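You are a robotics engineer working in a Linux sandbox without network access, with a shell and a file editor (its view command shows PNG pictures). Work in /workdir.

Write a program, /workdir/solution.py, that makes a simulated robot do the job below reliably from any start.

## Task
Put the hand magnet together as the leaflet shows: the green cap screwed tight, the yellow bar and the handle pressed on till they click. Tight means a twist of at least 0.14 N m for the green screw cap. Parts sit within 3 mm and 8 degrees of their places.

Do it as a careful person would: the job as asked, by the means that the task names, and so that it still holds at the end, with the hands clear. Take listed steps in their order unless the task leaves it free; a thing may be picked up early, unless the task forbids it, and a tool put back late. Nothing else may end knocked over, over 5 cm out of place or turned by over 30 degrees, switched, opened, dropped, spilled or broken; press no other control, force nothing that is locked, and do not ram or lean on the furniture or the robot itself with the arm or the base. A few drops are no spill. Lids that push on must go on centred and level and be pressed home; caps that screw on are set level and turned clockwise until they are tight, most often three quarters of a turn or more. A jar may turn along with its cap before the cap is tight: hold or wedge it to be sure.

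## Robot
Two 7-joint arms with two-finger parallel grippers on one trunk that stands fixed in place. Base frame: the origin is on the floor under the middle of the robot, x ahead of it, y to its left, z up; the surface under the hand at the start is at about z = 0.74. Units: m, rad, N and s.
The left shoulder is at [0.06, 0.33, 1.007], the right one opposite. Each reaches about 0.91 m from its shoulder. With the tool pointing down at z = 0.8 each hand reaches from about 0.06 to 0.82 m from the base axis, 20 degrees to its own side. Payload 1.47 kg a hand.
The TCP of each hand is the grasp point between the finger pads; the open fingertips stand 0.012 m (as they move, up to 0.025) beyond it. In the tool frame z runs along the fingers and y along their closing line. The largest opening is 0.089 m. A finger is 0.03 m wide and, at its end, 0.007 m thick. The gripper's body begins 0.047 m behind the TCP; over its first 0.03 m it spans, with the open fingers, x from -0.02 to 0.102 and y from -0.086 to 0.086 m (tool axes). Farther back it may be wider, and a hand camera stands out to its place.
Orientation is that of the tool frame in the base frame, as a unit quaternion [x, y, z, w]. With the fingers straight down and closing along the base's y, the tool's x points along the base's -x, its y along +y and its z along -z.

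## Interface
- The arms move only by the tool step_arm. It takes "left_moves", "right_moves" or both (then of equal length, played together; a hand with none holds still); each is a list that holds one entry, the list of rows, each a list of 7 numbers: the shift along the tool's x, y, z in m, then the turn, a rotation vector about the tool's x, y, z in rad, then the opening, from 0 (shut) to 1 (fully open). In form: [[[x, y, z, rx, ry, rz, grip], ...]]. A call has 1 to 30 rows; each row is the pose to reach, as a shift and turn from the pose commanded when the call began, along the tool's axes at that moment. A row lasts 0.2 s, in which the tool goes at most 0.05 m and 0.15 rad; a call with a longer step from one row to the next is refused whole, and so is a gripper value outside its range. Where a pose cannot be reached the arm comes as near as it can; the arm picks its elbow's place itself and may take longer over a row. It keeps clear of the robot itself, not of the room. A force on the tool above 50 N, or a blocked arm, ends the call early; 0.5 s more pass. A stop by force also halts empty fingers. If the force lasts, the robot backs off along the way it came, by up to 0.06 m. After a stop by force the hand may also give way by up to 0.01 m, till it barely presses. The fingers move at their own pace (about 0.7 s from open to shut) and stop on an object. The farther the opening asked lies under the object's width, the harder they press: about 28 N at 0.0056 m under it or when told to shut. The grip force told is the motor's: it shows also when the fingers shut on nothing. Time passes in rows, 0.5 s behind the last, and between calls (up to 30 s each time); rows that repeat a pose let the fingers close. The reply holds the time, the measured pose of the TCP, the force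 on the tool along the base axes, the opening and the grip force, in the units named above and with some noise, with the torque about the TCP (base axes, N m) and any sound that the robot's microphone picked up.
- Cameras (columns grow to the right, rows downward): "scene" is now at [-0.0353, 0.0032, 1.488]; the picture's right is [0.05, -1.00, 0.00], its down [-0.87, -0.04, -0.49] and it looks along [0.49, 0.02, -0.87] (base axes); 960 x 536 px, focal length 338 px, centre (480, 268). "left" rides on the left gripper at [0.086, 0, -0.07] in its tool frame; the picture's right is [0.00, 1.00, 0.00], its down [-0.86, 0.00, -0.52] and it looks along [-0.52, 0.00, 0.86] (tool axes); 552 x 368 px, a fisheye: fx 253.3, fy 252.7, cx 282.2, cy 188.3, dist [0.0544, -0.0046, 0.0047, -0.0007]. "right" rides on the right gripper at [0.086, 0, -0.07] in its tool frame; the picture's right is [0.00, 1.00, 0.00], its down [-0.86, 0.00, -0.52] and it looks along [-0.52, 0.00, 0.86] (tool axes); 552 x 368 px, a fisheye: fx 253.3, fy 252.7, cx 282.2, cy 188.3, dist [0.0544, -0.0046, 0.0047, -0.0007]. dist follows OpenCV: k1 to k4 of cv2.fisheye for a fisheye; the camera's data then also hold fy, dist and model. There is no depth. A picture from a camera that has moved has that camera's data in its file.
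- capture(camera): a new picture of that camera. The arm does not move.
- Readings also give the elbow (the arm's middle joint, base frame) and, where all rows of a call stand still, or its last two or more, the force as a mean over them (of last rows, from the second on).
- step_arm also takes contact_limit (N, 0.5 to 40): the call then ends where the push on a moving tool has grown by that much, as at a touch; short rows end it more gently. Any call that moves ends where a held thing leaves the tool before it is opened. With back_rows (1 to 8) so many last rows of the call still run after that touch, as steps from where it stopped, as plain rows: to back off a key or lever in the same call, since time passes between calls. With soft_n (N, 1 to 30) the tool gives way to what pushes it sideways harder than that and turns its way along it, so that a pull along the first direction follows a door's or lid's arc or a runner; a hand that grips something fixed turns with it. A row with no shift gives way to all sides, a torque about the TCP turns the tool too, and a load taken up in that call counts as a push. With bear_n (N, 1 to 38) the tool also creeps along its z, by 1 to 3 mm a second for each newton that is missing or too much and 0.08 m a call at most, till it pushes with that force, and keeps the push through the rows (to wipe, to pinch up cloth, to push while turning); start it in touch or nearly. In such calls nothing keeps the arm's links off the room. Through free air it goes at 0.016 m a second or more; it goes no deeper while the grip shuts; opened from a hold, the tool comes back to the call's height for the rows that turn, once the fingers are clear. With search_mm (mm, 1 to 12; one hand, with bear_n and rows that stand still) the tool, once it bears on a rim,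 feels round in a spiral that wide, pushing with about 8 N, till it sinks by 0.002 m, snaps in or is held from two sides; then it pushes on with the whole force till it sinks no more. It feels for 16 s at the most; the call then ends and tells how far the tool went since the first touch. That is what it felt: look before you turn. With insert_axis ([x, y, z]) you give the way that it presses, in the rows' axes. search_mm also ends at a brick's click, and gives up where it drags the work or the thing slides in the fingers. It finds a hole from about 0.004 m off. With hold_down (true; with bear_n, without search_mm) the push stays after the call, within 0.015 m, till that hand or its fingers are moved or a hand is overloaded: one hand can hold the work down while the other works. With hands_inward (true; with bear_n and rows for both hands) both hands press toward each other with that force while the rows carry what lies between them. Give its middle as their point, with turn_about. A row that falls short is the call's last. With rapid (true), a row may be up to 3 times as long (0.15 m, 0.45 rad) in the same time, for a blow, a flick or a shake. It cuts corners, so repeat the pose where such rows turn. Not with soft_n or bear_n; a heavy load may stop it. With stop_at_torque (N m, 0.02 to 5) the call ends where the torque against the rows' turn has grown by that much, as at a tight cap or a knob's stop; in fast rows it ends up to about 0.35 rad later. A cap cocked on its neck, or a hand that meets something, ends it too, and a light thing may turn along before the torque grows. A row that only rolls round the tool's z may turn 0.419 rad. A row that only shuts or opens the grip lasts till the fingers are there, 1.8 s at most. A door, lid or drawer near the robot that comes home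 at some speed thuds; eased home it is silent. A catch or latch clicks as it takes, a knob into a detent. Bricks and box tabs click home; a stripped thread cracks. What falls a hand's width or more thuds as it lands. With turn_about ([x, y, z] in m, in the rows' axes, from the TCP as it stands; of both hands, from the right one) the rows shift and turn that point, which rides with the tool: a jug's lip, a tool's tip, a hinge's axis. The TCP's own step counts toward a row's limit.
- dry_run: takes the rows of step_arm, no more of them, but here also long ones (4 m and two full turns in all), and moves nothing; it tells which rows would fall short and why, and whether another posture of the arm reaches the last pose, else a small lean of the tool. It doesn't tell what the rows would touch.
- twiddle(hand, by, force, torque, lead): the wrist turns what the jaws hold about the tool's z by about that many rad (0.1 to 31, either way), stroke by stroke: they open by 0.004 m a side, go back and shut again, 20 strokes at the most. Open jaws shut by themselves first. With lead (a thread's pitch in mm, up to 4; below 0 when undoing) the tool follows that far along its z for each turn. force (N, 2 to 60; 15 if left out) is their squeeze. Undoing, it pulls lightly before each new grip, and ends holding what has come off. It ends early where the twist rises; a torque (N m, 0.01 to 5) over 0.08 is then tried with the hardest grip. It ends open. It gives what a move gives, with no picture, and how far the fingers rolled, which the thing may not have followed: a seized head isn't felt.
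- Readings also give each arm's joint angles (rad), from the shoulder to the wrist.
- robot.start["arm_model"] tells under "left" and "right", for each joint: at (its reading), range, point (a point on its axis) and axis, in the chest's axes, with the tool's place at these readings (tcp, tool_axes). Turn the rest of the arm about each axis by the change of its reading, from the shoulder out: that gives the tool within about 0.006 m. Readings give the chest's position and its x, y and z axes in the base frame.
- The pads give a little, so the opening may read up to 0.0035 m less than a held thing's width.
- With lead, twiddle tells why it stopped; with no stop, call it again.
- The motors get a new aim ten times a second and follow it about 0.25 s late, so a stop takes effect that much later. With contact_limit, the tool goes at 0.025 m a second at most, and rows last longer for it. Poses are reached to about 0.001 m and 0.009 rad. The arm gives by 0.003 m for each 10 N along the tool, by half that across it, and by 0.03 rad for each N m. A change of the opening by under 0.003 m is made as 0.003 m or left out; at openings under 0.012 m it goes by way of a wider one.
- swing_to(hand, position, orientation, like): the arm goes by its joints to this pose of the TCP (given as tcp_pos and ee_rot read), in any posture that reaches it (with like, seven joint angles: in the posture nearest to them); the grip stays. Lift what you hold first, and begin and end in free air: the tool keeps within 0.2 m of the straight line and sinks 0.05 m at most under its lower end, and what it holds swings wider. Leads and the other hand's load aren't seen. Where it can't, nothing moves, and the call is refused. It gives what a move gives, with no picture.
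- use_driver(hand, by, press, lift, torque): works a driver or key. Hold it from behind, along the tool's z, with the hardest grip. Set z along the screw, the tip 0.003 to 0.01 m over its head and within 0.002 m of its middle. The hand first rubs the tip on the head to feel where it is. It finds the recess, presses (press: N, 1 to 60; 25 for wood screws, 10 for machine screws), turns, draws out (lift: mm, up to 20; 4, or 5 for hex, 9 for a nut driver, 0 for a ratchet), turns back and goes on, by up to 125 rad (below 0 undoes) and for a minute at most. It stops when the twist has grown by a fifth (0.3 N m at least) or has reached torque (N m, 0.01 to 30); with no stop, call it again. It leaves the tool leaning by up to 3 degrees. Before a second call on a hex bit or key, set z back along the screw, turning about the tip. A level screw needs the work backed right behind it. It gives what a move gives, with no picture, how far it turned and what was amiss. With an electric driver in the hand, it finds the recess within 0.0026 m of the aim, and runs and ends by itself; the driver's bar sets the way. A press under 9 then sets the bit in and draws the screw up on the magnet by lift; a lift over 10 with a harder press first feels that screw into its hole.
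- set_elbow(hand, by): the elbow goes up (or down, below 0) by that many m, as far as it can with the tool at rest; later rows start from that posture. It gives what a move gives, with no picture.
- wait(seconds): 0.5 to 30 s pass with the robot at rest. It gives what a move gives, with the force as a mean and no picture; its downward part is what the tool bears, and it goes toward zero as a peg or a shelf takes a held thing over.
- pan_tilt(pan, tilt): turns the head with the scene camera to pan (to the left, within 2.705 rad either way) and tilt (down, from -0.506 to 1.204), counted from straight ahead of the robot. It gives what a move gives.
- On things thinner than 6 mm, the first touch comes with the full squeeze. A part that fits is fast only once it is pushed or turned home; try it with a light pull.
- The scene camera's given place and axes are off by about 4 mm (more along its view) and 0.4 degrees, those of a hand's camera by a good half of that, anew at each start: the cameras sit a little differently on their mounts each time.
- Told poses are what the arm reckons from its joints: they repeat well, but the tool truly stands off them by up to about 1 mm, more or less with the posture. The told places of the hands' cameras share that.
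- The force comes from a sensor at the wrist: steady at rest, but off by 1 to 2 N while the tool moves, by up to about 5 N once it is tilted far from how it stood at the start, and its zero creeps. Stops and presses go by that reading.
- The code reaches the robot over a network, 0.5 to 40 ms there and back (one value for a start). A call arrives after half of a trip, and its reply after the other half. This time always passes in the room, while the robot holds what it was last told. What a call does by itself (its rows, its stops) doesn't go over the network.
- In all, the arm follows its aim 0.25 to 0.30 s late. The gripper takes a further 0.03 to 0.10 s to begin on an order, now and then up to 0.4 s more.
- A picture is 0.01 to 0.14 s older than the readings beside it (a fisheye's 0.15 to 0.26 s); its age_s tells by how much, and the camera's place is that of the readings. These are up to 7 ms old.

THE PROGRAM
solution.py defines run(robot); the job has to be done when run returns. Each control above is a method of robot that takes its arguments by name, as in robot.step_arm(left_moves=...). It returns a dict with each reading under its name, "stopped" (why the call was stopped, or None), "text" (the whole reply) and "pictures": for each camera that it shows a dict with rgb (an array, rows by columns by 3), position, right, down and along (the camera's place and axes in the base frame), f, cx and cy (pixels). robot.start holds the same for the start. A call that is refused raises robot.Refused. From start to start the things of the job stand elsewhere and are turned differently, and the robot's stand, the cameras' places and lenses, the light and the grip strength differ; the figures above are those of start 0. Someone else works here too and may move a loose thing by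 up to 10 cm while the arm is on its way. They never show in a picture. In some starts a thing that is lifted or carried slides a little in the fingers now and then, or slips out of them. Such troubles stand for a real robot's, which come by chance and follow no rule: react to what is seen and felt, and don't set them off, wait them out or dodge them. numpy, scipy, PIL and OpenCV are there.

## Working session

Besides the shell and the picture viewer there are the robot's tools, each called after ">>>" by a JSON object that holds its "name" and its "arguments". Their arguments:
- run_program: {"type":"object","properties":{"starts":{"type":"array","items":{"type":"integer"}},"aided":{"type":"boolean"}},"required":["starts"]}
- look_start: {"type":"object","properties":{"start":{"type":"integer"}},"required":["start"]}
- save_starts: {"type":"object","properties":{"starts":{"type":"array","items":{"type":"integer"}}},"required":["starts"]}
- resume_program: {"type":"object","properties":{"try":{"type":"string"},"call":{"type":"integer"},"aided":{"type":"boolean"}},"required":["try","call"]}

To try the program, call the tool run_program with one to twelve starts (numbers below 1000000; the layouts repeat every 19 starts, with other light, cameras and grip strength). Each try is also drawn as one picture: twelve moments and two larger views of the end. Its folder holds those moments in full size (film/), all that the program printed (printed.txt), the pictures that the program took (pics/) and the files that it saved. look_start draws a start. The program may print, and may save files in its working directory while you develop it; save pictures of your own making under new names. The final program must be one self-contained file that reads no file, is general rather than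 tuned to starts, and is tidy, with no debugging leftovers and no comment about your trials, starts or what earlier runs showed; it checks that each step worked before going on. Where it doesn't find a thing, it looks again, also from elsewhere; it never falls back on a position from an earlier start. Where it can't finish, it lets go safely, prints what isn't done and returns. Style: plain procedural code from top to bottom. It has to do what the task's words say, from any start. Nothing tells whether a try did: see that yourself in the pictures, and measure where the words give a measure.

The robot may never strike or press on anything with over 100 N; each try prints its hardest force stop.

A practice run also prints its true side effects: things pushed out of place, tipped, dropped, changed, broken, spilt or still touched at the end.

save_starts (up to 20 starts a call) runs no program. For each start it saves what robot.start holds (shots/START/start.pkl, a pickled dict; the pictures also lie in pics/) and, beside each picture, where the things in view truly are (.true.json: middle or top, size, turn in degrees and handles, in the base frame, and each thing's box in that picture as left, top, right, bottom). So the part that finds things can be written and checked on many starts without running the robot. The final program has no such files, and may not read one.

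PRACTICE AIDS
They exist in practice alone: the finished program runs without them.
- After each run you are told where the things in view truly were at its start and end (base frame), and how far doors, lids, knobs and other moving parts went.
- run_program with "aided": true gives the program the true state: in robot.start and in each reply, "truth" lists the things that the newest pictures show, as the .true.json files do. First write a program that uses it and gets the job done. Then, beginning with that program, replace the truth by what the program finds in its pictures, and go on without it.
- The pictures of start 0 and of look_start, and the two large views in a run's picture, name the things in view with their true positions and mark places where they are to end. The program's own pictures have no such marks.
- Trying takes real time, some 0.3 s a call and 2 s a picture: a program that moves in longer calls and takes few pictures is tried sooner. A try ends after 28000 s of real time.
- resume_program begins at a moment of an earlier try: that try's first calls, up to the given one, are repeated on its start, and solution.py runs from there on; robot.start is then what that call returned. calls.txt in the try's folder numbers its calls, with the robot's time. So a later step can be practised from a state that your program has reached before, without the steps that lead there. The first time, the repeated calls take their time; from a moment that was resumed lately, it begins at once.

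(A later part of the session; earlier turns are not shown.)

>>> {"name": "run_program", "arguments": {"starts": [0]}}

```text
start 0: the program ran to its end; ended at 80 s after 56 calls; force stops 0; side effects: none; picture: runs/004_start0/film.png
truly, at the start (base frame, m): brass pull rod middle [0.381, -0.059, 0.801], turned 48.0 degrees; ring magnet middle [0.27, 0.191, 0.746], turned -127.0 degrees; buffer ring middle [0.343, 0.323, 0.753], turned -99.0 degrees; return spring middle [0.397, 0.21, 0.765], turned -88.0 degrees; green screw cap middle [0.467, -0.111, 0.757], turned 12.0 degrees; yellow release bar middle [0.313, -0.111, 0.757], turned -170.0 degrees; bow handle middle [0.382, -0.213, 0.764], turned -139.0 degrees; magnet can middle [0.44, 0.08, 0.782], turned -90.0 degrees; magnet work board middle [0.41, 0.08, 0.754], turned -90.0 degrees; bright steel tab middle [0.575, -0.381, 0.764], turned -90.0 degrees; black plastic sleeve middle [0.575, -0.417, 0.761], turned -90.0 degrees; black plastic sleeve middle [0.625, -0.399, 0.761], turned -90.0 degrees; rusty reject tab middle [0.575, -0.453, 0.764], turned -90.0 degrees; bright steel tab middle [0.625, -0.435, 0.764], turned -90.0 degrees; hand magnet leaflet middle [0.712, 0.159, 0.873], turned -100.0 degrees
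truly, at the end (base frame, m): brass pull rod middle [0.381, -0.059, 0.801], turned 48.0 degrees; ring magnet middle [0.27, 0.191, 0.746], turned -127.0 degrees; buffer ring middle [0.343, 0.323, 0.753], turned -99.0 degrees; return spring middle [0.397, 0.21, 0.765], turned -88.0 degrees; green screw cap middle [0.467, -0.111, 0.757], turned 12.0 degrees; yellow release bar middle [0.313, -0.111, 0.757], turned -170.0 degrees; bow handle middle [0.382, -0.213, 0.764], turned -139.0 degrees; magnet can middle [0.44, 0.08, 0.782], turned -90.0 degrees; magnet work board middle [0.41, 0.08, 0.754], turned -90.0 degrees; hand magnet leaflet middle [0.712, 0.159, 0.873], turned -100.0 degrees
force: [0.9, -0.7, 0.0]
right_wrist_torque: [0.11, 0.07, 0.12]
right_opening: 0.0889
right_finger_force: 0.0
right_joint angles: [0.319, -0.389, 0.056, 2.307, 1.147, 1.091, 1.435]
right_elbow: [-0.0011, -0.3469, 1.298]
chest position: [0.0001, 0.0001, 1.007]
chest axes: [[1.0, 0.0, 0.0], [0.0, 1.0, 0.0], [0.0, 0.0, 1.0]]
head pan, tilt: [0.049, 1.056]
left move [0.4 0.2 1. ] got [0.3996 0.2002 0.9999] roterr [ 0.006 -0.006 -0.006] F [0.0, -0.1, -0.1] open 0.0889 None pics []
clock: 69.5
left_tcp_pos: [0.4004, 0.2001, 1.0001]
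left_ee_rot: [0.708, -0.706, -0.002, -0.001]
left_force: [0.4, -0.4, 0.1]
left_wrist_torque: [0.03, 0.06, 0.0]
left_opening: 0.0889
left_finger_force: 0.0
left_joint angles: [0.175, -0.382, 0.168, 2.316, 0.065, 1.204, -1.262]
left_elbow: [-0.0019, 0.332, 1.2982]
right_tcp_pos: [0.3997, -0.0158, 1.1174]
right_ee_rot: [0.616, -0.616, -0.347, -0.347]
right_force: [1.1, -0.5, 0.2]
right_wrist_torque: [0.07, 0.09, 0.16]
right_opening: 0.0889
right_finger_force: 0.1
right_joint angles: [0.319, -0.391, 0.056, 2.309, 1.147, 1.091, 1.435]
right_elbow: [-0.0011, -0.3469, 1.298]
chest position: [0.0001, 0.0001, 1.007]
chest axes: [[1.0, 0.0, 0.0], [0.0, 1.0, 0.0], [0.0, 0.0, 1.0]]
head pan, tilt: [0.049, 1.056]
left move [0.4 0.2 1. ] got [0.4003 0.2002 0.9998] roterr [-0.006  0.     0.   ] F [0.0, -0.2, -0.1] open 0.0889 None pics []
left move [0.4 0.2 1. ] got [0.3994 0.2001 1.    ] roterr [ 0.003 -0.     0.   ] F [-0.1, -0.2, -0.1] open 0.0399 None pics []
left move [0.4 0.2 1. ] got [0.4003 0.1992 1.    ] roterr [ 0.003 -0.     0.   ] F [0.0, -0.1, 0.0] open 0.0 None pics []
clock: 77.6
left_tcp_pos: [0.4004, 0.1999, 0.9996]
left_ee_rot: [1.0, 0.001, -0.003, -0.001]
left_force: [0.3, -0.1, -0.1]
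left_wrist_torque: [0.0, 0.05, 0.0]
left_opening: 0.0
left_finger_force: 22.2
left_joint angles: [-0.634, -0.586, 0.822, 2.293, 0.433, 1.304, -0.024]
left_elbow: [-0.0239, 0.2211, 1.2711]
right_tcp_pos: [0.3997, -0.0158, 1.1174]
right_ee_rot: [0.616, -0.616, -0.347, -0.347]
right_force: [1.1, -0.5, 0.1]
right_wrist_torque: [0.08, 0.09, 0.16]
right_opening: 0.0889
right_finger_force: 0.1
right_joint angles: [0.319, -0.391, 0.056, 2.309, 1.147, 1.091, 1.435]
right_elbow: [-0.0011, -0.3469, 1.298]
chest position: [0.0001, 0.0001, 1.007]
chest axes: [[1.0, 0.0, 0.0], [0.0, 1.0, 0.0], [0.0, 0.0, 1.0]]
head pan, tilt: [0.049, 1.056]
left move [0.4 0.2 1. ] got [0.4    0.2001 1.0006] roterr [ 0.002 -0.004  0.002] F [0.2, -0.1, -0.1] open 0.0889 None pics []
```

```bash
cd /workdir; grep -E "TIP|stopped|reach" runs/004_start0/printed.txt | cut -c1-330; python3 -c "
import cv2,numpy as np,pickle,glob
V=pickle.load(open('runs/004_start0/views.pkl','rb'))
ims=[v[0]['rgb'][:,:,::-1] for v in V]+[V[3][1]['rgb'][:,:,::-1]]
cv2.imwrite('v.png',np.vstack([np.hstack(ims[i:i+3]) for i in range(0,len(ims),3)]))
"
```

```text
left move [0.33  0.46  0.745] got [0.3308 0.4603 0.7524] roterr [0. 0. 0.] F [0.0, 0.2, 0.5] open 0.0889 stopped in row 13 (left hand): the force on the tool changed by as much as was asked; the commanded pose now lies on the row's line, as far along as the tool got pics []
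TIP 1.0 0.0889 0.012399999999999967 [0.0, -0.1, 0.1]
left move [0.33  0.46  0.745] got [0.3305 0.4604 0.7568] roterr [0. 0. 0.] F [0.3, 0.2, 0.7] open 0.076 stopped in row 11 (left hand): the force on the tool changed by as much as was asked; the commanded pose now lies on the row's line, as far along as the tool got pics []
TIP 0.85 0.076 0.016800000000000037 [0.3, 0.3, 0.5]
left move [0.33  0.46  0.745] got [0.3304 0.4603 0.7605] roterr [ 0.    -0.002  0.   ] F [-0.1, 0.4, 0.7] open 0.0619 stopped in row 10 (left hand): the force on the tool changed by as much as was asked; the commanded pose now lies on the row's line, as far along as the tool got pics []
TIP 0.7 0.0619 0.020499999999999963 [0.0, 0.2, 0.6]
left move [0.33  0.46  0.745] got [0.3305 0.4599 0.7632] roterr [ 0.    -0.004  0.   ] F [0.0, 0.1, 0.0] open 0.0486 stopped in row 8 (left hand): the force on the tool changed by as much as was asked; the commanded pose now lies on the row's line, as far along as the tool got pics []
TIP 0.55 0.0486 0.0232 [0.0, -0.1, 0.1]
left move [0.33  0.46  0.745] got [0.3311 0.46   0.7645] roterr [0.    0.004 0.002] F [-0.3, 0.0, 0.2] open 0.0361 stopped in row 7 (left hand): the force on the tool changed by as much as was asked; the commanded pose now lies on the row's line, as far along as the tool got pics []
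TIP 0.4 0.0361 0.024499999999999966 [0.1, 0.0, 0.1]
left move [0.33  0.46  0.745] got [0.3308 0.4597 0.7652] roterr [0.    0.002 0.002] F [-0.1, -0.1, 0.4] open 0.022 stopped in row 7 (left hand): the force on the tool changed by as much as was asked; the commanded pose now lies on the row's line, as far along as the tool got pics []
TIP 0.25 0.022 0.02510000000000001 [0.1, 0.0, 0.0]
left move [0.33  0.46  0.745] got [0.3299 0.4605 0.7652] roterr [ 0.    -0.006  0.002] F [0.1, -0.1, 0.2] open 0.008 stopped in row 7 (left hand): the force on the tool changed by as much as was asked; the commanded pose now lies on the row's line, as far along as the tool got pics []
TIP 0.1 0.008 0.0252 [0.0, 0.1, 0.1]
left move [0.33  0.46  0.745] got [0.3303 0.4599 0.7641] roterr [0.002 0.    0.004] F [0.1, -0.1, 0.1] open 0.0 stopped in row 7 (left hand): the force on the tool changed by as much as was asked; the commanded pose now lies on the row's line, as far along as the tool got pics []
TIP 0.0 0.0 0.02410000000000001 [0.0, -0.1, 0.1]
every row is in reach
```

View /workdir/v.png

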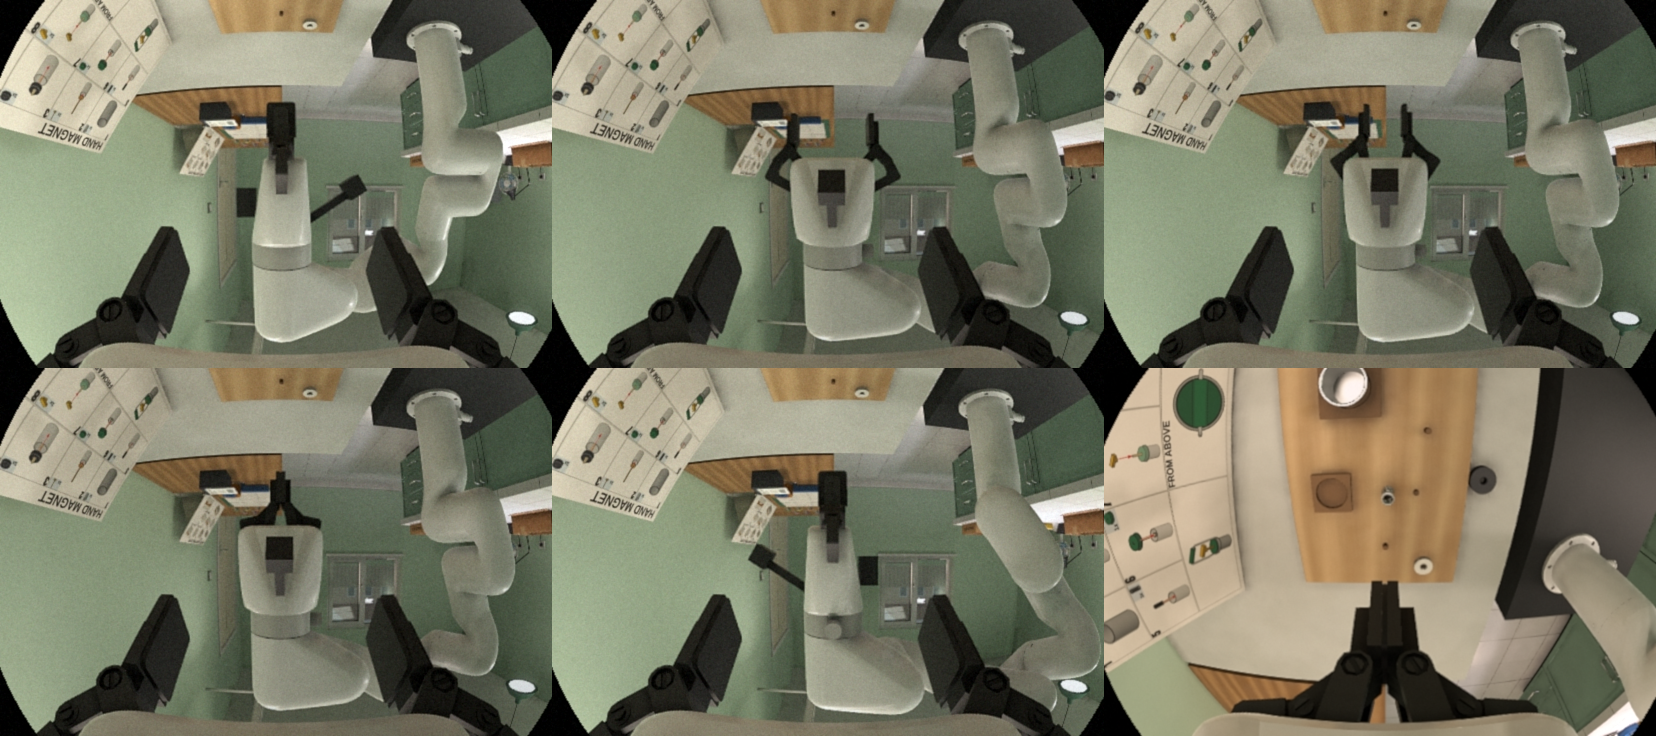

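```bash
cd /workdir; cat > geo.py <<'E'
import numpy as np, cv2, pickle
from scipy.spatial.transform import Rotation as Rot
def project(pic,P):
    A=np.array([pic['right'],pic['down'],pic['along']]); q=(np.asarray(P,float)-pic['position'])@A.T
    if pic.get('model')=='fisheye':
        r=np.hypot(q[...,0],q[...,1])+1e-12; th=np.arctan2(r,q[...,2]); k=pic['dist']; t2=th*th
        s=th*(1+t2*(k[0]+t2*(k[1]+t2*(k[2]+t2*k[3]))))/r
        return np.stack([pic['f']*s*q[...,0]+pic['cx'],pic['fy']*s*q[...,1]+pic['cy']],-1)
    return np.stack([pic['f']*q[...,0]/q[...,2]+pic['cx'],pic['f']*q[...,1]/q[...,2]+pic['cy']],-1)
def rect(pic,o,a,b,ra,rb,res,grid=0.01,lab=2):
    u=np.arange(ra[0],ra[1],res); v=np.arange(rb[0],rb[1],res)
    P=np.asarray(o)+u[None,:,None]*np.asarray(a)+v[:,None,None]*np.asarray(b)
    uv=project(pic,P).astype(np.float32)
    im=cv2.remap(np.ascontiguousarray(pic['rgb'][:,:,::-1]),uv[...,0],uv[...,1],cv2.INTER_CUBIC)
    if grid:
        ov=im.copy()
        for k in range(-100,100):
            x=int(round((k*grid-ra[0])/res)); y=int(round((k*grid-rb[0])/res))
            c=(0,0,255) if k%5==0 else (255,200,0)
            cv2.line(ov,(x,0),(x,9999),c,1); cv2.line(ov,(0,y),(9999,y),c,1)
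        im=cv2.addWeighted(im,0.75,ov,0.25,0)
        for k in range(-100,100,lab):
            x=int(round((k*grid-ra[0])/res)); y=int(round((k*grid-rb[0])/res))
            cv2.putText(im,str(round(k*grid*1000)),(x-8,10),0,0.35,(0,0,255),1); cv2.putText(im,str(round(k*grid*1000)),(0,y+4),0,0.35,(0,0,255),1)
    return im
E
python3 -c "
from geo import *
V=pickle.load(open('runs/004_start0/views.pkl','rb'))
ims=[]
for i in (0,1,2,3):
  p,_,r=V[i]; R=Rot.from_quat(r['left_ee_rot']).as_matrix()
  im=rect(p,r['left_tcp_pos'],R[:,0] if i==0 else R[:,1],R[:,2],(-0.11,0.12),(-0.2,0.04),0.0004)
  ims.append((255*(im/255.)**0.7).astype(np.uint8))
cv2.imwrite('v.png',np.vstack([np.hstack(ims[:2]),np.hstack(ims[2:])]))
"
```

```text
(no output)
```

View /workdir/v.png

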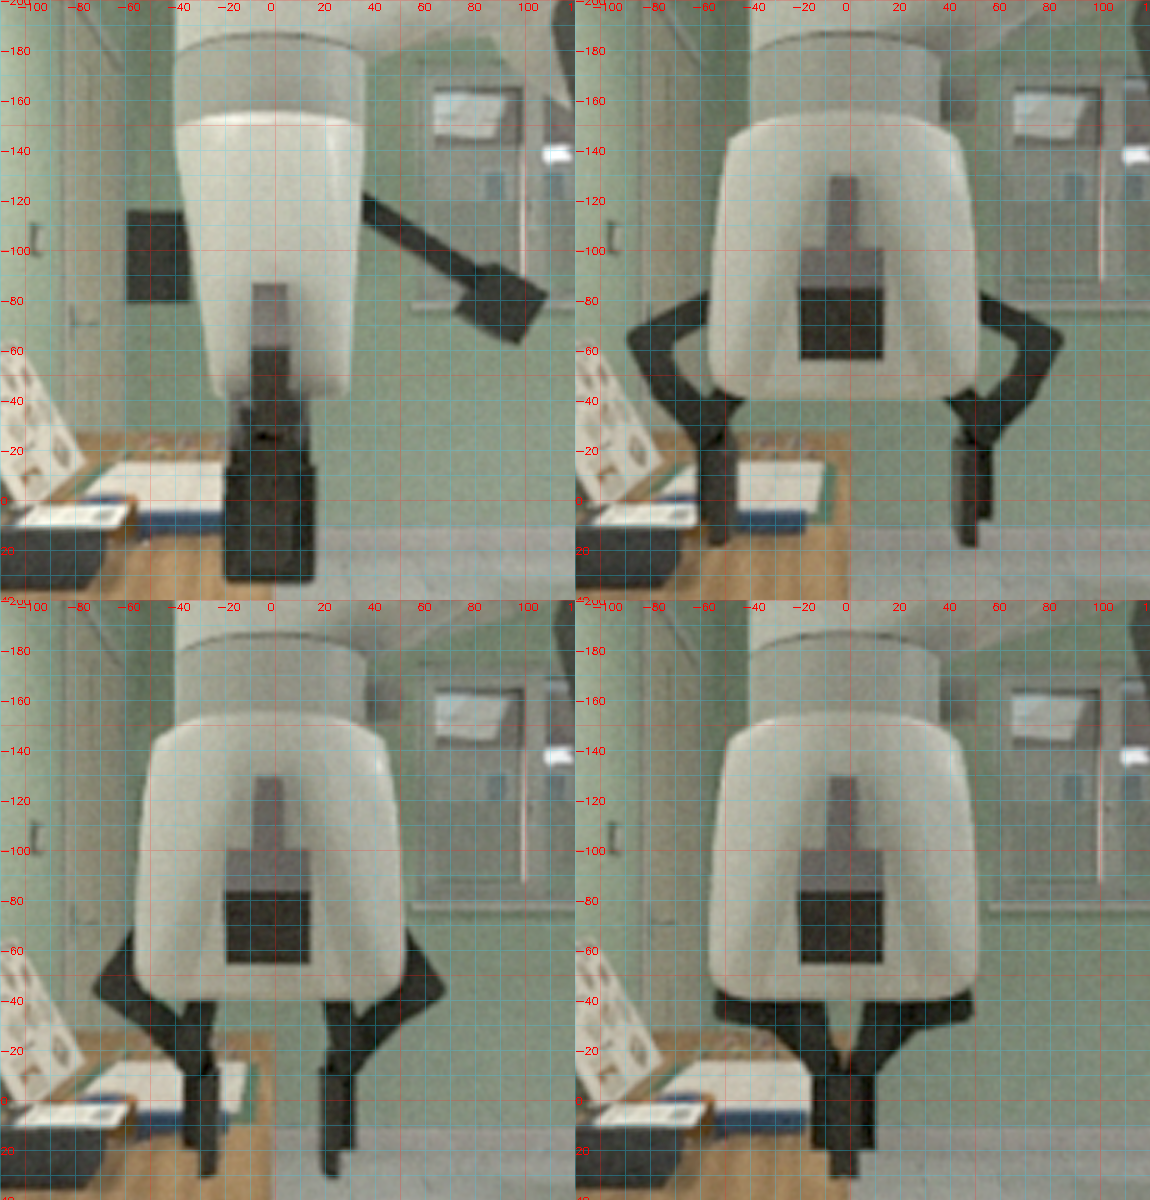

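```bash
cd /workdir
cat > lib1.py <<'E'
import numpy as np, cv2, pickle
from scipy.spatial.transform import Rotation
DOWN = np.diag([-1.0, 1.0, -1.0])
UP=np.array([0,0,1.0])
S = {}
def rot(v): return Rotation.from_rotvec(v).as_matrix()
def rotvec(R): return Rotation.from_matrix(R).as_rotvec()
def Rz(a): return rot([0,0,a])
def Ry(a): return rot([0,a,0])
def Rx(a): return rot([a,0,0])
def unit(v): return np.asarray(v,float)/np.linalg.norm(v)
def tip(w): return np.interp(w,[0,.008,.022,.036,.0486,.062,.076,.0889],[.0248,.0252,.0251,.0245,.0232,.0205,.0168,.0124])
def init(robot):
    S['robot']=robot; S['last']=robot.start
    S['grip']={h:robot.start[h+'_opening']/0.0889 for h in ('left','right')}
    S['aim']={h:pose(h) for h in ('left','right')}
    S['arm']=robot.start.get('arm_model') or pickle.load(open('/workdir/shots/0/start.pkl','rb'))['arm_model']
def pose(h):
    r=S['last']; return np.array(r[h+'_tcp_pos']), Rotation.from_quat(r[h+'_ee_rot']).as_matrix()
def chain(h,q):
    m=S['arm'][h]; n=len(q)
    R=np.tile(np.eye(3),(n,1,1)); t=np.zeros((n,3)); A=[];P=[]
    for j in range(7):
        a=R@unit(m['axis'][j]); p=R@np.array(m['point'][j])+t
        Rj=rot(a*(q[:,j]-m['at'][j])[:,None])
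        R=Rj@R; t=np.einsum('nij,nj->ni',Rj,t-p)+p
        A.append(a);P.append(p)
    c=np.array([0,0,1.007])
    return R@np.array(m['tcp'])+t+c, R@np.array(m['tool_axes']).T, np.stack(A,1), np.stack(P,1)+c
REST=np.array([0.5,-0.3,0,2.1,0,1.2,0]); W=np.array([0.3,0.3,1,0.1,0.3,0.3,0.05])
def ik(h,p,R,seed):
    q=np.array(seed,float); lo,hi=np.array(S['arm'][h]['range']).T
    for it in range(60):
        t,Rt,A,P=chain(h,q)
        e=np.hstack([p-t,0.3*rotvec(R@Rt.transpose(0,2,1))])
        J=np.concatenate([np.cross(A,t[:,None]-P),0.3*A],2).transpose(0,2,1)
        Ji=J.transpose(0,2,1)@np.linalg.inv(J@J.transpose(0,2,1)+1e-4*np.eye(6))
        z=-0.3*W*(q-REST)+np.maximum(lo+0.5-q,0)-np.maximum(q-hi+0.5,0)
        if it>50: z*=0
        dq=(Ji@(e-(J@z[...,None])[...,0])[...,None])[...,0]+z
        q=np.clip(q+dq/np.maximum(1,np.abs(dq).max(1,keepdims=True)/0.4),lo+0.05,hi-0.05)
    return q,np.linalg.norm(e,axis=1)
def best_q(h,p,R):
    seeds=[[*REST[:4],a,b,c] for a,b in((0,1.2),(1.3,1),(-1.3,1),(0,-0.6)) for c in(-2,0,2)]
    q,e=ik(h,np.array(p),R,seeds); lo,hi=np.array(S['arm'][h]['range']).T
    c=(W*(q-REST)**2).sum(1)+1000*e+20*((np.maximum(lo+0.5-q,0)+np.maximum(q-hi+0.5,0))**2).sum(1)
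    return q[c.argmin()],e[c.argmin()]
def log(tag,h,p=None,R=None):
    r=S['last']; p1,R1=pose(h)
    extra=[l for l in r['text'].split('\n') if not any(l.startswith(k) for k in('left_','right_','clock','chest','head','left joints','right joints'))]
    print(tag,h,'t',r['clock'],'at',np.round(p1,4),'' if p is None else 'err %s %s'%(np.round((p1-p)*1e3,1),np.round(rotvec(R1@R.T),3)),'F',r[h+'_force'],'T',r[h+'_wrist_torque'],'w',r[h+'_opening'],r[h+'_finger_force'],extra)
def swing(h,p,R):
    q,e=best_q(h,p,R)
    S['last']=S['robot'].swing_to(hand=h,position=[float(x) for x in p],orientation=[float(x) for x in Rotation.from_matrix(R).as_quat()],like=[float(x) for x in q])
    S['aim'][h]=(np.array(p,float),R); log('swing',h,p,R); print('   q',np.round(q,2),round(e,4),S['last'][h+'_joint angles'])
def move(h,p=None,R=None,w=None,step=0.04,rstep=0.12,hold=0,**kw):
    p0,R0=S['aim'][h]
    p=p0 if p is None else np.array(p,float); R=R0 if R is None else R
    if w is not None: S['grip'][h]=min(1,w/0.0889)
    d=R0.T@(p-p0); rv=rotvec(R0.T@R)
    n=int(min(30-hold,max(1,np.ceil(np.linalg.norm(d)/step),np.ceil(np.linalg.norm(rv)/rstep))))
    rows=[[*(d*k/n),*(rv*k/n),min(1,S['grip'][h])] for k in range(1,n+1)]
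    rows=[[float(x) for x in r] for r in rows+[rows[-1]]*hold]
    r=S['robot'].step_arm(**{h+'_moves':[rows]},**kw); S['last']=r
    S['aim'][h]=pose(h) if r['stopped'] or 'bear_n' in kw or 'soft_n' in kw else (p,R)
    log('move',h,p,R)
    return r
def settle(h,p,R,n=3):
    for k in range(n):
        p1,R1=pose(h); pa,Ra=S['aim'][h]
        if np.linalg.norm(p-p1)<0.0003: break
        move(h,pa+(p-p1)*0.8,rot(0.5*rotvec(R@R1.T))@Ra,hold=1)
def snap(h):
    r=S['robot'].capture(camera=h); S['truth']=r.get('truth')
    return r['pictures'][h]
def truth(names=None,cam='scene'):
    snap(cam); T={t['name']:t for t in S['truth']['things']} if isinstance(S['truth'],dict) else {t['name']:t for t in S['truth']}
    for n in names or []:
        for k,t in T.items():
            if n in k: print('TRUE',k,t['centre'],t['yaw'],t['tilt'],t['foot_top_z'])
    return T
E
cat > main0.py <<'E'
def run(robot):
    init(robot)
    T=truth()
    C=np.array([0.44,0.08,0])
    swing('left',[0.25,0.5,1.05],Rz(0.9)@DOWN)
    h='right'; R=Rz(1.57)@DOWN
    def pick(h,c,z,R,w,w0):
        swing(h,[c[0],c[1],0.95],R); move(h,w=w0)
        p=np.array([c[0],c[1],z])
        move(h,p+[0,0,0.015]); move(h,p,step=0.008); settle(h,p,R)
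        move(h,w=0,hold=2)
        move(h,[c[0],c[1],1.0 if z>0.8 else 0.93],step=0.025)
    pick(h,T['brass pull rod']['centre'],0.853,R,0.007,0.04)
    swing(h,C+[0,0,0.96],R)
    move(h,C+[0,0,0.92]); settle(h,C+[0,0,0.92],R)
    move(h,C+[0,0,0.85],step=0.003,contact_limit=4)
    move(h,w=0.03,hold=2); move(h,C+[0,0,0.96])
    swing('right',[0.25,-0.5,1.05],Rz(-0.9)@DOWN)
    T=truth(['rod','can'])
    h='left'
    for n,w,z0,R,zend in(('ring magnet',0.038,0.74,Rz(0.0)@DOWN,0.815),('buffer ring',0.028,0.749,Rz(1.57)@DOWN,0.815),('return spring',0.015,0.768,Rz(1.57)@DOWN,0.815)):
        z=z0+0.0015+tip(w)
        pick(h,T[n]['centre'],z,R,w,w+0.016)
        c=np.array([*T['brass pull rod']['centre'][:2],0])
        R=Rz(1.57)@DOWN
        swing(h,c+[0,0,0.93],R)
        zt=0.857+0.004+z-T[n]['foot_top_z'][0]
        move(h,c+[0,0,zt]); settle(h,c+[0,0,zt],R); snap(h)
        move(h,c+[0,0,zend+tip(w)],step=0.003,contact_limit=4); snap(h)
        move(h,w=w+0.008,hold=2); move(h,c+[0,0,0.93]); snap(h)
        T.update(truth(['rod','can',n],'left'))
    swing('left',[0.25,0.5,1.05],Rz(0.9)@DOWN)
    h='right'; n='green screw cap'; R=Rz(0.9)@DOWN; w=0.053
    z=0.749+0.003+tip(w)
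    pick(h,T[n]['centre'],z,R,w,w+0.016)
    c=np.array([*T['brass pull rod']['centre'][:2],0])
    swing(h,c+[0,0,0.93],R)
    zt=0.857+0.004+z-0.749
    move(h,c+[0,0,zt]); settle(h,c+[0,0,zt],R); snap(h)
    move(h,c+[0,0,zt-0.02],step=0.003,contact_limit=4)
    settle(h,C+[0,0,zt-0.02],R)
    move(h,C+[0,0,0.80],step=0.003,contact_limit=6); snap(h)
    truth(['rod','can','cap','spring','ring'],h)
E
cat lib1.py main0.py > solution.py
```

```text
(no output)
```

>>> {"name": "run_program", "arguments": {"starts": [0], "aided": true}}

```text
start 0: the program ran to its end; ended at 139 s after 102 calls; force stops 0; side effects: hm cap is still touched; picture: runs/005_start0/film.png
truly, at the start (base frame, m): brass pull rod middle [0.381, -0.059, 0.801], turned 48.0 degrees; ring magnet middle [0.27, 0.191, 0.746], turned -127.0 degrees; buffer ring middle [0.343, 0.323, 0.753], turned -99.0 degrees; return spring middle [0.397, 0.21, 0.765], turned -88.0 degrees; green screw cap middle [0.467, -0.111, 0.757], turned 12.0 degrees; yellow release bar middle [0.313, -0.111, 0.757], turned -170.0 degrees; bow handle middle [0.382, -0.213, 0.764], turned -139.0 degrees; magnet can middle [0.44, 0.08, 0.782], turned -90.0 degrees; magnet work board middle [0.41, 0.08, 0.754], turned -90.0 degrees; bright steel tab middle [0.575, -0.381, 0.764], turned -90.0 degrees; black plastic sleeve middle [0.575, -0.417, 0.761], turned -90.0 degrees; black plastic sleeve middle [0.625, -0.399, 0.761], turned -90.0 degrees; rusty reject tab middle [0.575, -0.453, 0.764], turned -90.0 degrees; bright steel tab middle [0.625, -0.435, 0.764], turned -90.0 degrees; hand magnet leaflet middle [0.712, 0.159, 0.873], turned -100.0 degrees
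truly, at the end (base frame, m): brass pull rod middle [0.44, 0.081, 0.807], turned 48.0 degrees; ring magnet middle [0.441, 0.081, 0.764], turned -45.0 degrees; buffer ring middle [0.44, 0.08, 0.774], turned -107.0 degrees; return spring middle [0.441, 0.08, 0.795], turned -93.0 degrees; green screw cap middle [0.441, 0.08, 0.819], turned 12.0 degrees; yellow release bar middle [0.313, -0.111, 0.757], turned -170.0 degrees; bow handle middle [0.382, -0.213, 0.764], turned -139.0 degrees; magnet can middle [0.44, 0.08, 0.782], turned -90.0 degrees; magnet work board middle [0.41, 0.08, 0.754], turned -90.0 degrees; hand magnet leaflet middle [0.712, 0.159, 0.873], turned -100.0 degrees
.2, 0.1] T [-0.03, 0.0, 0.01] w 0.0688 0.0 []
move right t 122.2 at [ 0.4677 -0.1111  0.7755] err [0.3 0.1 0.8] [0.001 0.    0.002] F [-0.4, -0.3, 2.8] T [0.04, 0.04, 0.02] w 0.0528 27.4 []
move right t 124.1 at [ 0.4669 -0.1111  0.93  ] err [-0.1 -0.1  0. ] [-0.002  0.001  0.002] F [0.0, -0.1, -0.6] T [0.02, -0.01, 0.0] w 0.0528 27.5 []
swing right t 127.1 at [0.4398 0.0813 0.9293] err [-0.2  0.3 -0.7] [ 0.001 -0.002 -0.002] F [0.3, 0.3, -0.3] T [-0.04, 0.06, 0.0] w 0.0528 28.3 []
   q [-1.37 -1.43  1.26  1.62  1.41  1.87  2.35] 0.0 [-1.351, -1.382, 1.304, 1.625, 1.363, 1.82, 2.36]
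move right t 128.1 at [0.4402 0.0803 0.8858] err [ 0.2 -0.7 -0.5] [ 0.001 -0.002 -0.004] F [0.3, -0.2, 0.2] T [0.04, 0.04, 0.0] w 0.0528 27.6 []
move right t 129.0 at [0.44   0.0815 0.887 ] err [ 0.2 -0.1  0.3] [ 0.001 -0.003 -0.004] F [0.0, 0.0, 0.0] T [0.0, -0.01, 0.0] w 0.0528 27.5 []
move right t 130.0 at [0.4399 0.0815 0.8856] err [ 0.1  0.3 -0.6] [ 0.002 -0.004  0.002] F [0.1, -0.2, -0.3] T [0.04, 0.01, 0.0] w 0.0528 27.6 []
move right t 130.9 at [0.4401 0.0803 0.8868] err [ 0.2 -0.5  0.1] [ 0.002 -0.005  0.004] F [0.2, 0.2, 0.2] T [-0.03, 0.02, -0.01] w 0.0528 27.7 []
move right t 132.9 at [0.4397 0.081  0.8666] err [-0.3  0.   0.3] [ 0.    -0.005  0.004] F [0.2, 0.3, 0.2] T [-0.05, 0.02, 0.0] w 0.0528 27.9 []
move right t 133.8 at [0.4397 0.08   0.8665] err [-0.5 -0.2  0.4] [ 0.002  0.003 -0.   ] F [-0.1, 0.0, -0.2] T [-0.01, -0.02, 0.0] w 0.0528 28.4 []
move right t 134.8 at [0.4404 0.0804 0.8664] err [-0.1  0.2  0.5] [ 0.002 -0.002 -0.002] F [0.0, -0.2, 0.2] T [0.02, 0.04, 0.0] w 0.0528 28.2 []
move right t 135.8 at [0.4403 0.0804 0.8664] err [0.1 0.5 0.5] [ 0.003 -0.003 -0.003] F [0.0, -0.2, 0.1] T [0.02, 0.03, -0.01] w 0.0528 28.0 []
move right t 138.7 at [0.4399 0.0802 0.8378] err [-0.1  0.2 37.8] [ 0.003 -0.003 -0.003] F [-0.3, -0.4, -0.2] T [0.06, 0.01, -0.01] w 0.0528 27.8 ["stopped in row 12 (right hand): the force on the tool changed by as much as was asked; the commanded pose now lies on the row's line, as far along as the tool got"]
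TRUE brass pull rod [0.44, 0.081, 0.807] 48.0 0 [0.755, 0.859]
TRUE magnet can [0.44, 0.08, 0.782] -90.0 0 [0.751, 0.813]
TRUE green screw cap [0.441, 0.08, 0.819] 12.0 1 [0.811, 0.828]
TRUE return spring [0.441, 0.08, 0.795] -93.0 0 [0.779, 0.812]
TRUE ring magnet [0.441, 0.081, 0.764] -45.0 0 [0.758, 0.77]
TRUE buffer ring [0.44, 0.08, 0.774] -107.0 0 [0.77, 0.779]
TRUE return spring [0.441, 0.08, 0.795] -93.0 0 [0.779, 0.812]
```

```bash
cd /workdir; cut -c1-230 runs/005_start0/printed.txt | head -48; tail -3 runs/005_start0/calls.txt; cat > mont.py <<'E'
import cv2,numpy as np,glob,sys
d=sys.argv[1]; fs=[f for f in sorted(glob.glob(d+'/pics/*.png')) if 'scene' not in f and '/000_' not in f]
if len(sys.argv)>2: fs=eval('fs['+sys.argv[2]+']')
crop=len(sys.argv)>3
ims=[]
for f in fs:
    im=cv2.imread(f)
    if crop: im=cv2.resize(im[60:300,152:412],None,fx=1.6,fy=1.6,interpolation=cv2.INTER_CUBIC)
    cv2.putText(im,f.split('/')[-1][:-4],(3,15),0,0.5,(0,0,255),1); ims.append(im)
n=4 if crop else 3
while len(ims)%n: ims.append(ims[0]*0)
cv2.imwrite('v.png',np.vstack([np.hstack(ims[i:i+n]) for i in range(0,len(ims),n)]))
E
python3 mont.py runs/005_start0 : c
```

```text
swing left t 2.0 at [0.2494 0.5002 1.05  ] err [-0.6  0.2  0. ] [-0.003  0.001  0.   ] F [0.1, 0.0, -0.2] T [-0.01, 0.02, 0.01] w 0.0889 0.0 []
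   q [-0.1  -0.88 -0.4   2.43 -0.31  1.55 -2.6 ] 0.0 [-0.093, -0.88, -0.407, 2.431, -0.311, 1.55, -2.595]
swing right t 8.0 at [ 0.3812 -0.059   0.9496] err [ 0.2  0.  -0.4] [-0.001 -0.004  0.004] F [0.2, 0.0, -0.1] T [0.0, 0.04, 0.01] w 0.0889 0.1 []
   q [ 0.64 -0.14  0.06  2.25  0.01  1.04  2.26] 0.0 [0.658, -0.145, 0.044, 2.251, 0.002, 1.033, 2.269]
move right t 9.2 at [ 0.3812 -0.0591  0.9495] err [ 0.2 -0.1 -0.5] [-0.001 -0.004  0.004] F [0.2, -0.2, -0.1] T [0.02, 0.03, 0.0] w 0.0403 0.0 []
move right t 10.3 at [ 0.3808 -0.0591  0.8672] err [-0.2 -0.1 -0.8] [-0.001  0.004  0.004] F [0.3, 0.0, -0.7] T [0.0, 0.06, 0.0] w 0.0403 0.0 []
move right t 11.3 at [ 0.3807 -0.0595  0.853 ] err [-0.3 -0.5  0. ] [0.    0.003 0.004] F [0.1, 0.2, -0.2] T [-0.03, 0.02, 0.01] w 0.0403 0.0 []
move right t 12.2 at [ 0.3807 -0.0582  0.853 ] err [-0.5  0.4  0. ] [0.    0.004 0.005] F [0.4, -0.1, 0.2] T [0.01, 0.07, 0.01] w 0.0403 0.1 []
move right t 13.2 at [ 0.3819 -0.0591  0.8533] err [0.4 0.1 0.3] [-0.001  0.004 -0.003] F [0.4, -0.1, 0.0] T [0.01, 0.07, 0.0] w 0.0403 0.1 []
move right t 14.1 at [ 0.3807 -0.059   0.8532] err [-0.1  0.2  0.4] [-0.002  0.005 -0.006] F [0.7, -0.1, -0.1] T [0.01, 0.12, 0.0] w 0.0403 0.0 []
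move right t 15.7 at [ 0.3808 -0.059   0.853 ] err [0.  0.2 0.2] [-0.001  0.001 -0.002] F [0.6, -0.1, -0.3] T [-0.01, 0.04, 0.0] w 0.0076 27.3 []
move right t 17.4 at [ 0.3805 -0.0596  0.9999] err [-0.5 -0.6 -0.1] [-0.001  0.001 -0.002] F [0.1, 0.2, -1.2] T [-0.03, 0.03, 0.0] w 0.0076 27.1 []
swing right t 18.8 at [0.4399 0.0805 0.9602] err [-0.1  0.5  0.2] [-0.    -0.003 -0.001] F [0.3, -0.1, -0.9] T [0.02, 0.05, 0.01] w 0.0076 27.6 []
   q [ 0.78  0.3   0.04  1.67 -0.01  1.16  2.4 ] 0.0 [0.775, 0.302, 0.058, 1.676, -0.021, 1.162, 2.41]
move right t 19.5 at [0.4401 0.0804 0.9207] err [0.1 0.4 0.7] [ 0.001 -0.004 -0.002] F [-0.3, -0.3, -0.6] T [0.04, -0.05, 0.0] w 0.0076 27.8 []
move right t 20.5 at [0.4398 0.0798 0.9193] err [-0.1  0.1 -0.1] [ 0.001 -0.005 -0.003] F [-0.1, -0.2, -0.7] T [0.02, -0.02, 0.01] w 0.0076 27.4 []
move right t 21.4 at [0.4402 0.0801 0.92  ] err [ 0.1  0.3 -0. ] [ 0.002  0.004 -0.004] F [0.2, -0.4, -0.5] T [0.06, 0.02, 0.0] w 0.0076 27.8 []
move right t 26.6 at [0.4403 0.0802 0.8591] err [0.3 0.2 9.1] [ 0.001  0.002 -0.004] F [0.3, -0.1, -0.2] T [0.06, 0.0, 0.01] w 0.0076 28.1 ["stopped in row 24 (right hand): the force on the tool changed by as much as was asked; th
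move right t 28.0 at [0.4403 0.0802 0.8591] err [0. 0. 0.] [0. 0. 0.] F [0.3, -0.2, -0.1] T [0.02, 0.04, 0.01] w 0.03 0.1 []
move right t 29.2 at [0.4395 0.08   0.9602] err [-0.5  0.   0.2] [0. 0. 0.] F [0.6, -0.1, -0.6] T [0.02, 0.1, -0.01] w 0.03 0.0 []
swing right t 35.5 at [ 0.2497 -0.5002  1.0504] err [-0.3 -0.2  0.4] [-0.002  0.001 -0.   ] F [0.3, 0.1, 0.1] T [-0.01, 0.05, 0.0] w 0.03 0.0 []
   q [-0.1  -0.88 -0.4   2.43 -0.31  1.55 -2.6 ] 0.0 [-0.091, -0.88, -0.407, 2.433, -0.311, 1.55, -2.594]
TRUE brass pull rod [0.44, 0.081, 0.807] 48.0 0 [0.755, 0.859]
swing left t 37.1 at [0.2703 0.1908 0.9495] err [ 0.3 -0.2 -0.5] [0.006 0.    0.004] F [-0.1, 0.2, 0.2] T [-0.03, -0.02, 0.0] w 0.0889 0.1 []
   q [ 0.63 -0.79 -0.04  2.74 -0.03  1.19 -2.53] 0.0 [0.644, -0.785, -0.049, 2.735, -0.042, 1.196, -2.512]
move left t 38.3 at [0.2702 0.1909 0.9496] err [ 0.2 -0.1 -0.4] [-0.004  0.     0.004] F [-0.1, 0.0, -0.2] T [-0.01, -0.01, 0.0] w 0.054 0.1 []
move left t 39.8 at [0.2699 0.1913 0.7809] err [-0.1  0.3  0.1] [-0.002  0.002  0.004] F [-0.1, -0.1, 0.2] T [0.0, -0.01, 0.0] w 0.054 0.0 []
move left t 40.8 at [0.2697 0.1908 0.7655] err [-0.3 -0.2 -0.3] [-0.002  0.002  0.004] F [-0.2, -0.1, -0.2] T [0.01, -0.03, 0.01] w 0.054 0.1 []
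move left t 41.7 at [0.2698 0.1907 0.7657] err [-0.4 -0.5 -0.3] [-0.005  0.001  0.006] F [-0.1, -0.3, -0.1] T [0.04, -0.01, 0.02] w 0.054 0.2 []
move left t 42.7 at [0.2707 0.191  0.7658] err [ 0.3 -0.4 -0.3] [ 0.003  0.001 -0.002] F [-0.2, -0.1, 0.1] T [0.0, -0.03, 0.01] w 0.054 0.1 []
move left t 43.6 at [0.2697 0.1913 0.7661] err [-0.1 -0.1  0. ] [-0.     0.001  0.001] F [-0.2, 0.1, 0.1] T [-0.01, -0.03, 0.0] w 0.054 0.1 []
move left t 45.2 at [0.2699 0.1914 0.7661] err [0.1 0.  0. ] [ 0.     0.001 -0.001] F [0.0, 0.0, 0.0] T [-0.02, -0.02, 0.0] w 0.0376 28.2 []
move left t 47.1 at [0.2691 0.1912 0.9304] err [-0.9  0.2  0.4] [ 0.002  0.001 -0.001] F [0.1, -0.1, -0.6] T [-0.01, 0.02, 0.0] w 0.0376 27.8 []
swing left t 49.6 at [0.44   0.0803 0.9297] err [ 0.  -0.7 -0.3] [ 0.001 -0.004 -0.002] F [-0.1, -0.1, -0.5] T [-0.02, 0.01, 0.01] w 0.0372 27.2 []
   q [ 0.56 -0.01  0.02  2.16  0.    0.99 -0.99] 0.0 [0.555, -0.01, 0.028, 2.166, -0.003, 0.984, -0.99]
move left t 50.6 at [0.4401 0.081  0.8873] err [0.1 0.  0.5] [ 0.001 -0.004 -0.005] F [-0.1, -0.1, -0.6] T [0.01, -0.01, 0.01] w 0.0372 26.9 []
move left t 51.5 at [0.4397 0.0813 0.8863] err [-0.2  0.3 -0.1] [0.002 0.002 0.001] F [0.0, -0.2, -0.7] T [0.01, 0.0, 0.0] w 0.0372 26.6 []
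move left t 52.5 at [0.4398 0.0812 0.8864] err [-0.4  0.4 -0.4] [0.003 0.004 0.003] F [0.0, -0.2, -0.7] T [0.01, 0.01, 0.0] w 0.0372 27.6 []
move left t 53.4 at [0.4405 0.0801 0.8872] err [ 0.2 -0.5  0.1] [ 0.004 -0.002 -0.004] F [0.1, -0.2, -0.7] T [0.01, 0.01, 0.0] w 0.0372 26.4 []
move left t 57.2 at [0.4401 0.0813 0.8393] err [0.1 0.3 0. ] [ 0.004 -0.002 -0.004] F [0.1, -0.1, -0.6] T [-0.01, 0.02, 0.0] w 0.0372 27.0 []
move left t 58.6 at [0.44   0.0813 0.8393] err [0.  0.3 0. ] [ 0.004 -0.002 -0.004] F [0.0, -0.1, -0.1] T [-0.01, 0.01, 0.01] w 0.0464 0.0 []
move left t 59.7 at [0.4396 0.0814 0.9305] err [-0.4  0.4  0.5] [ 0.001  0.001 -0.004] F [-0.1, -0.1, -0.3] T [0.0, -0.03, 0.0] w 0.0464 0.0 []
TRUE brass pull rod [0.44, 0.081, 0.807] 48.0 0 [0.755, 0.859]
TRUE magnet can [0.44, 0.08, 0.782] -90.0 0 [0.751, 0.813]
TRUE ring magnet [0.44, 0.081, 0.764] -45.0 0 [0.758, 0.77]
swing left t 61.2 at [0.3429 0.3231 0.9498] err [-0.1  0.1 -0.2] [-0.004 -0.001 -0.001] F [0.0, -0.2, 0.0] T [0.02, 0.0, 0.0] w 0.0464 0.1 []
   q [ 0.17 -0.66 -0.13  2.66 -0.09  1.14 -1.47] 0.0 [0.185, -0.66, -0.147, 2.662, -0.094, 1.134, -1.463]
move left t 62.5 at [0.3428 0.3231 0.9498] err [-0.2  0.1 -0.2] [-0.003  0.    -0.001] F [0.0, -0.3, -0.1] T [0.03, 0.0, -0.01] w 0.0437 0.1 []
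100 138.7 s step_arm
101 138.7 s capture
102 138.7 s capture
```

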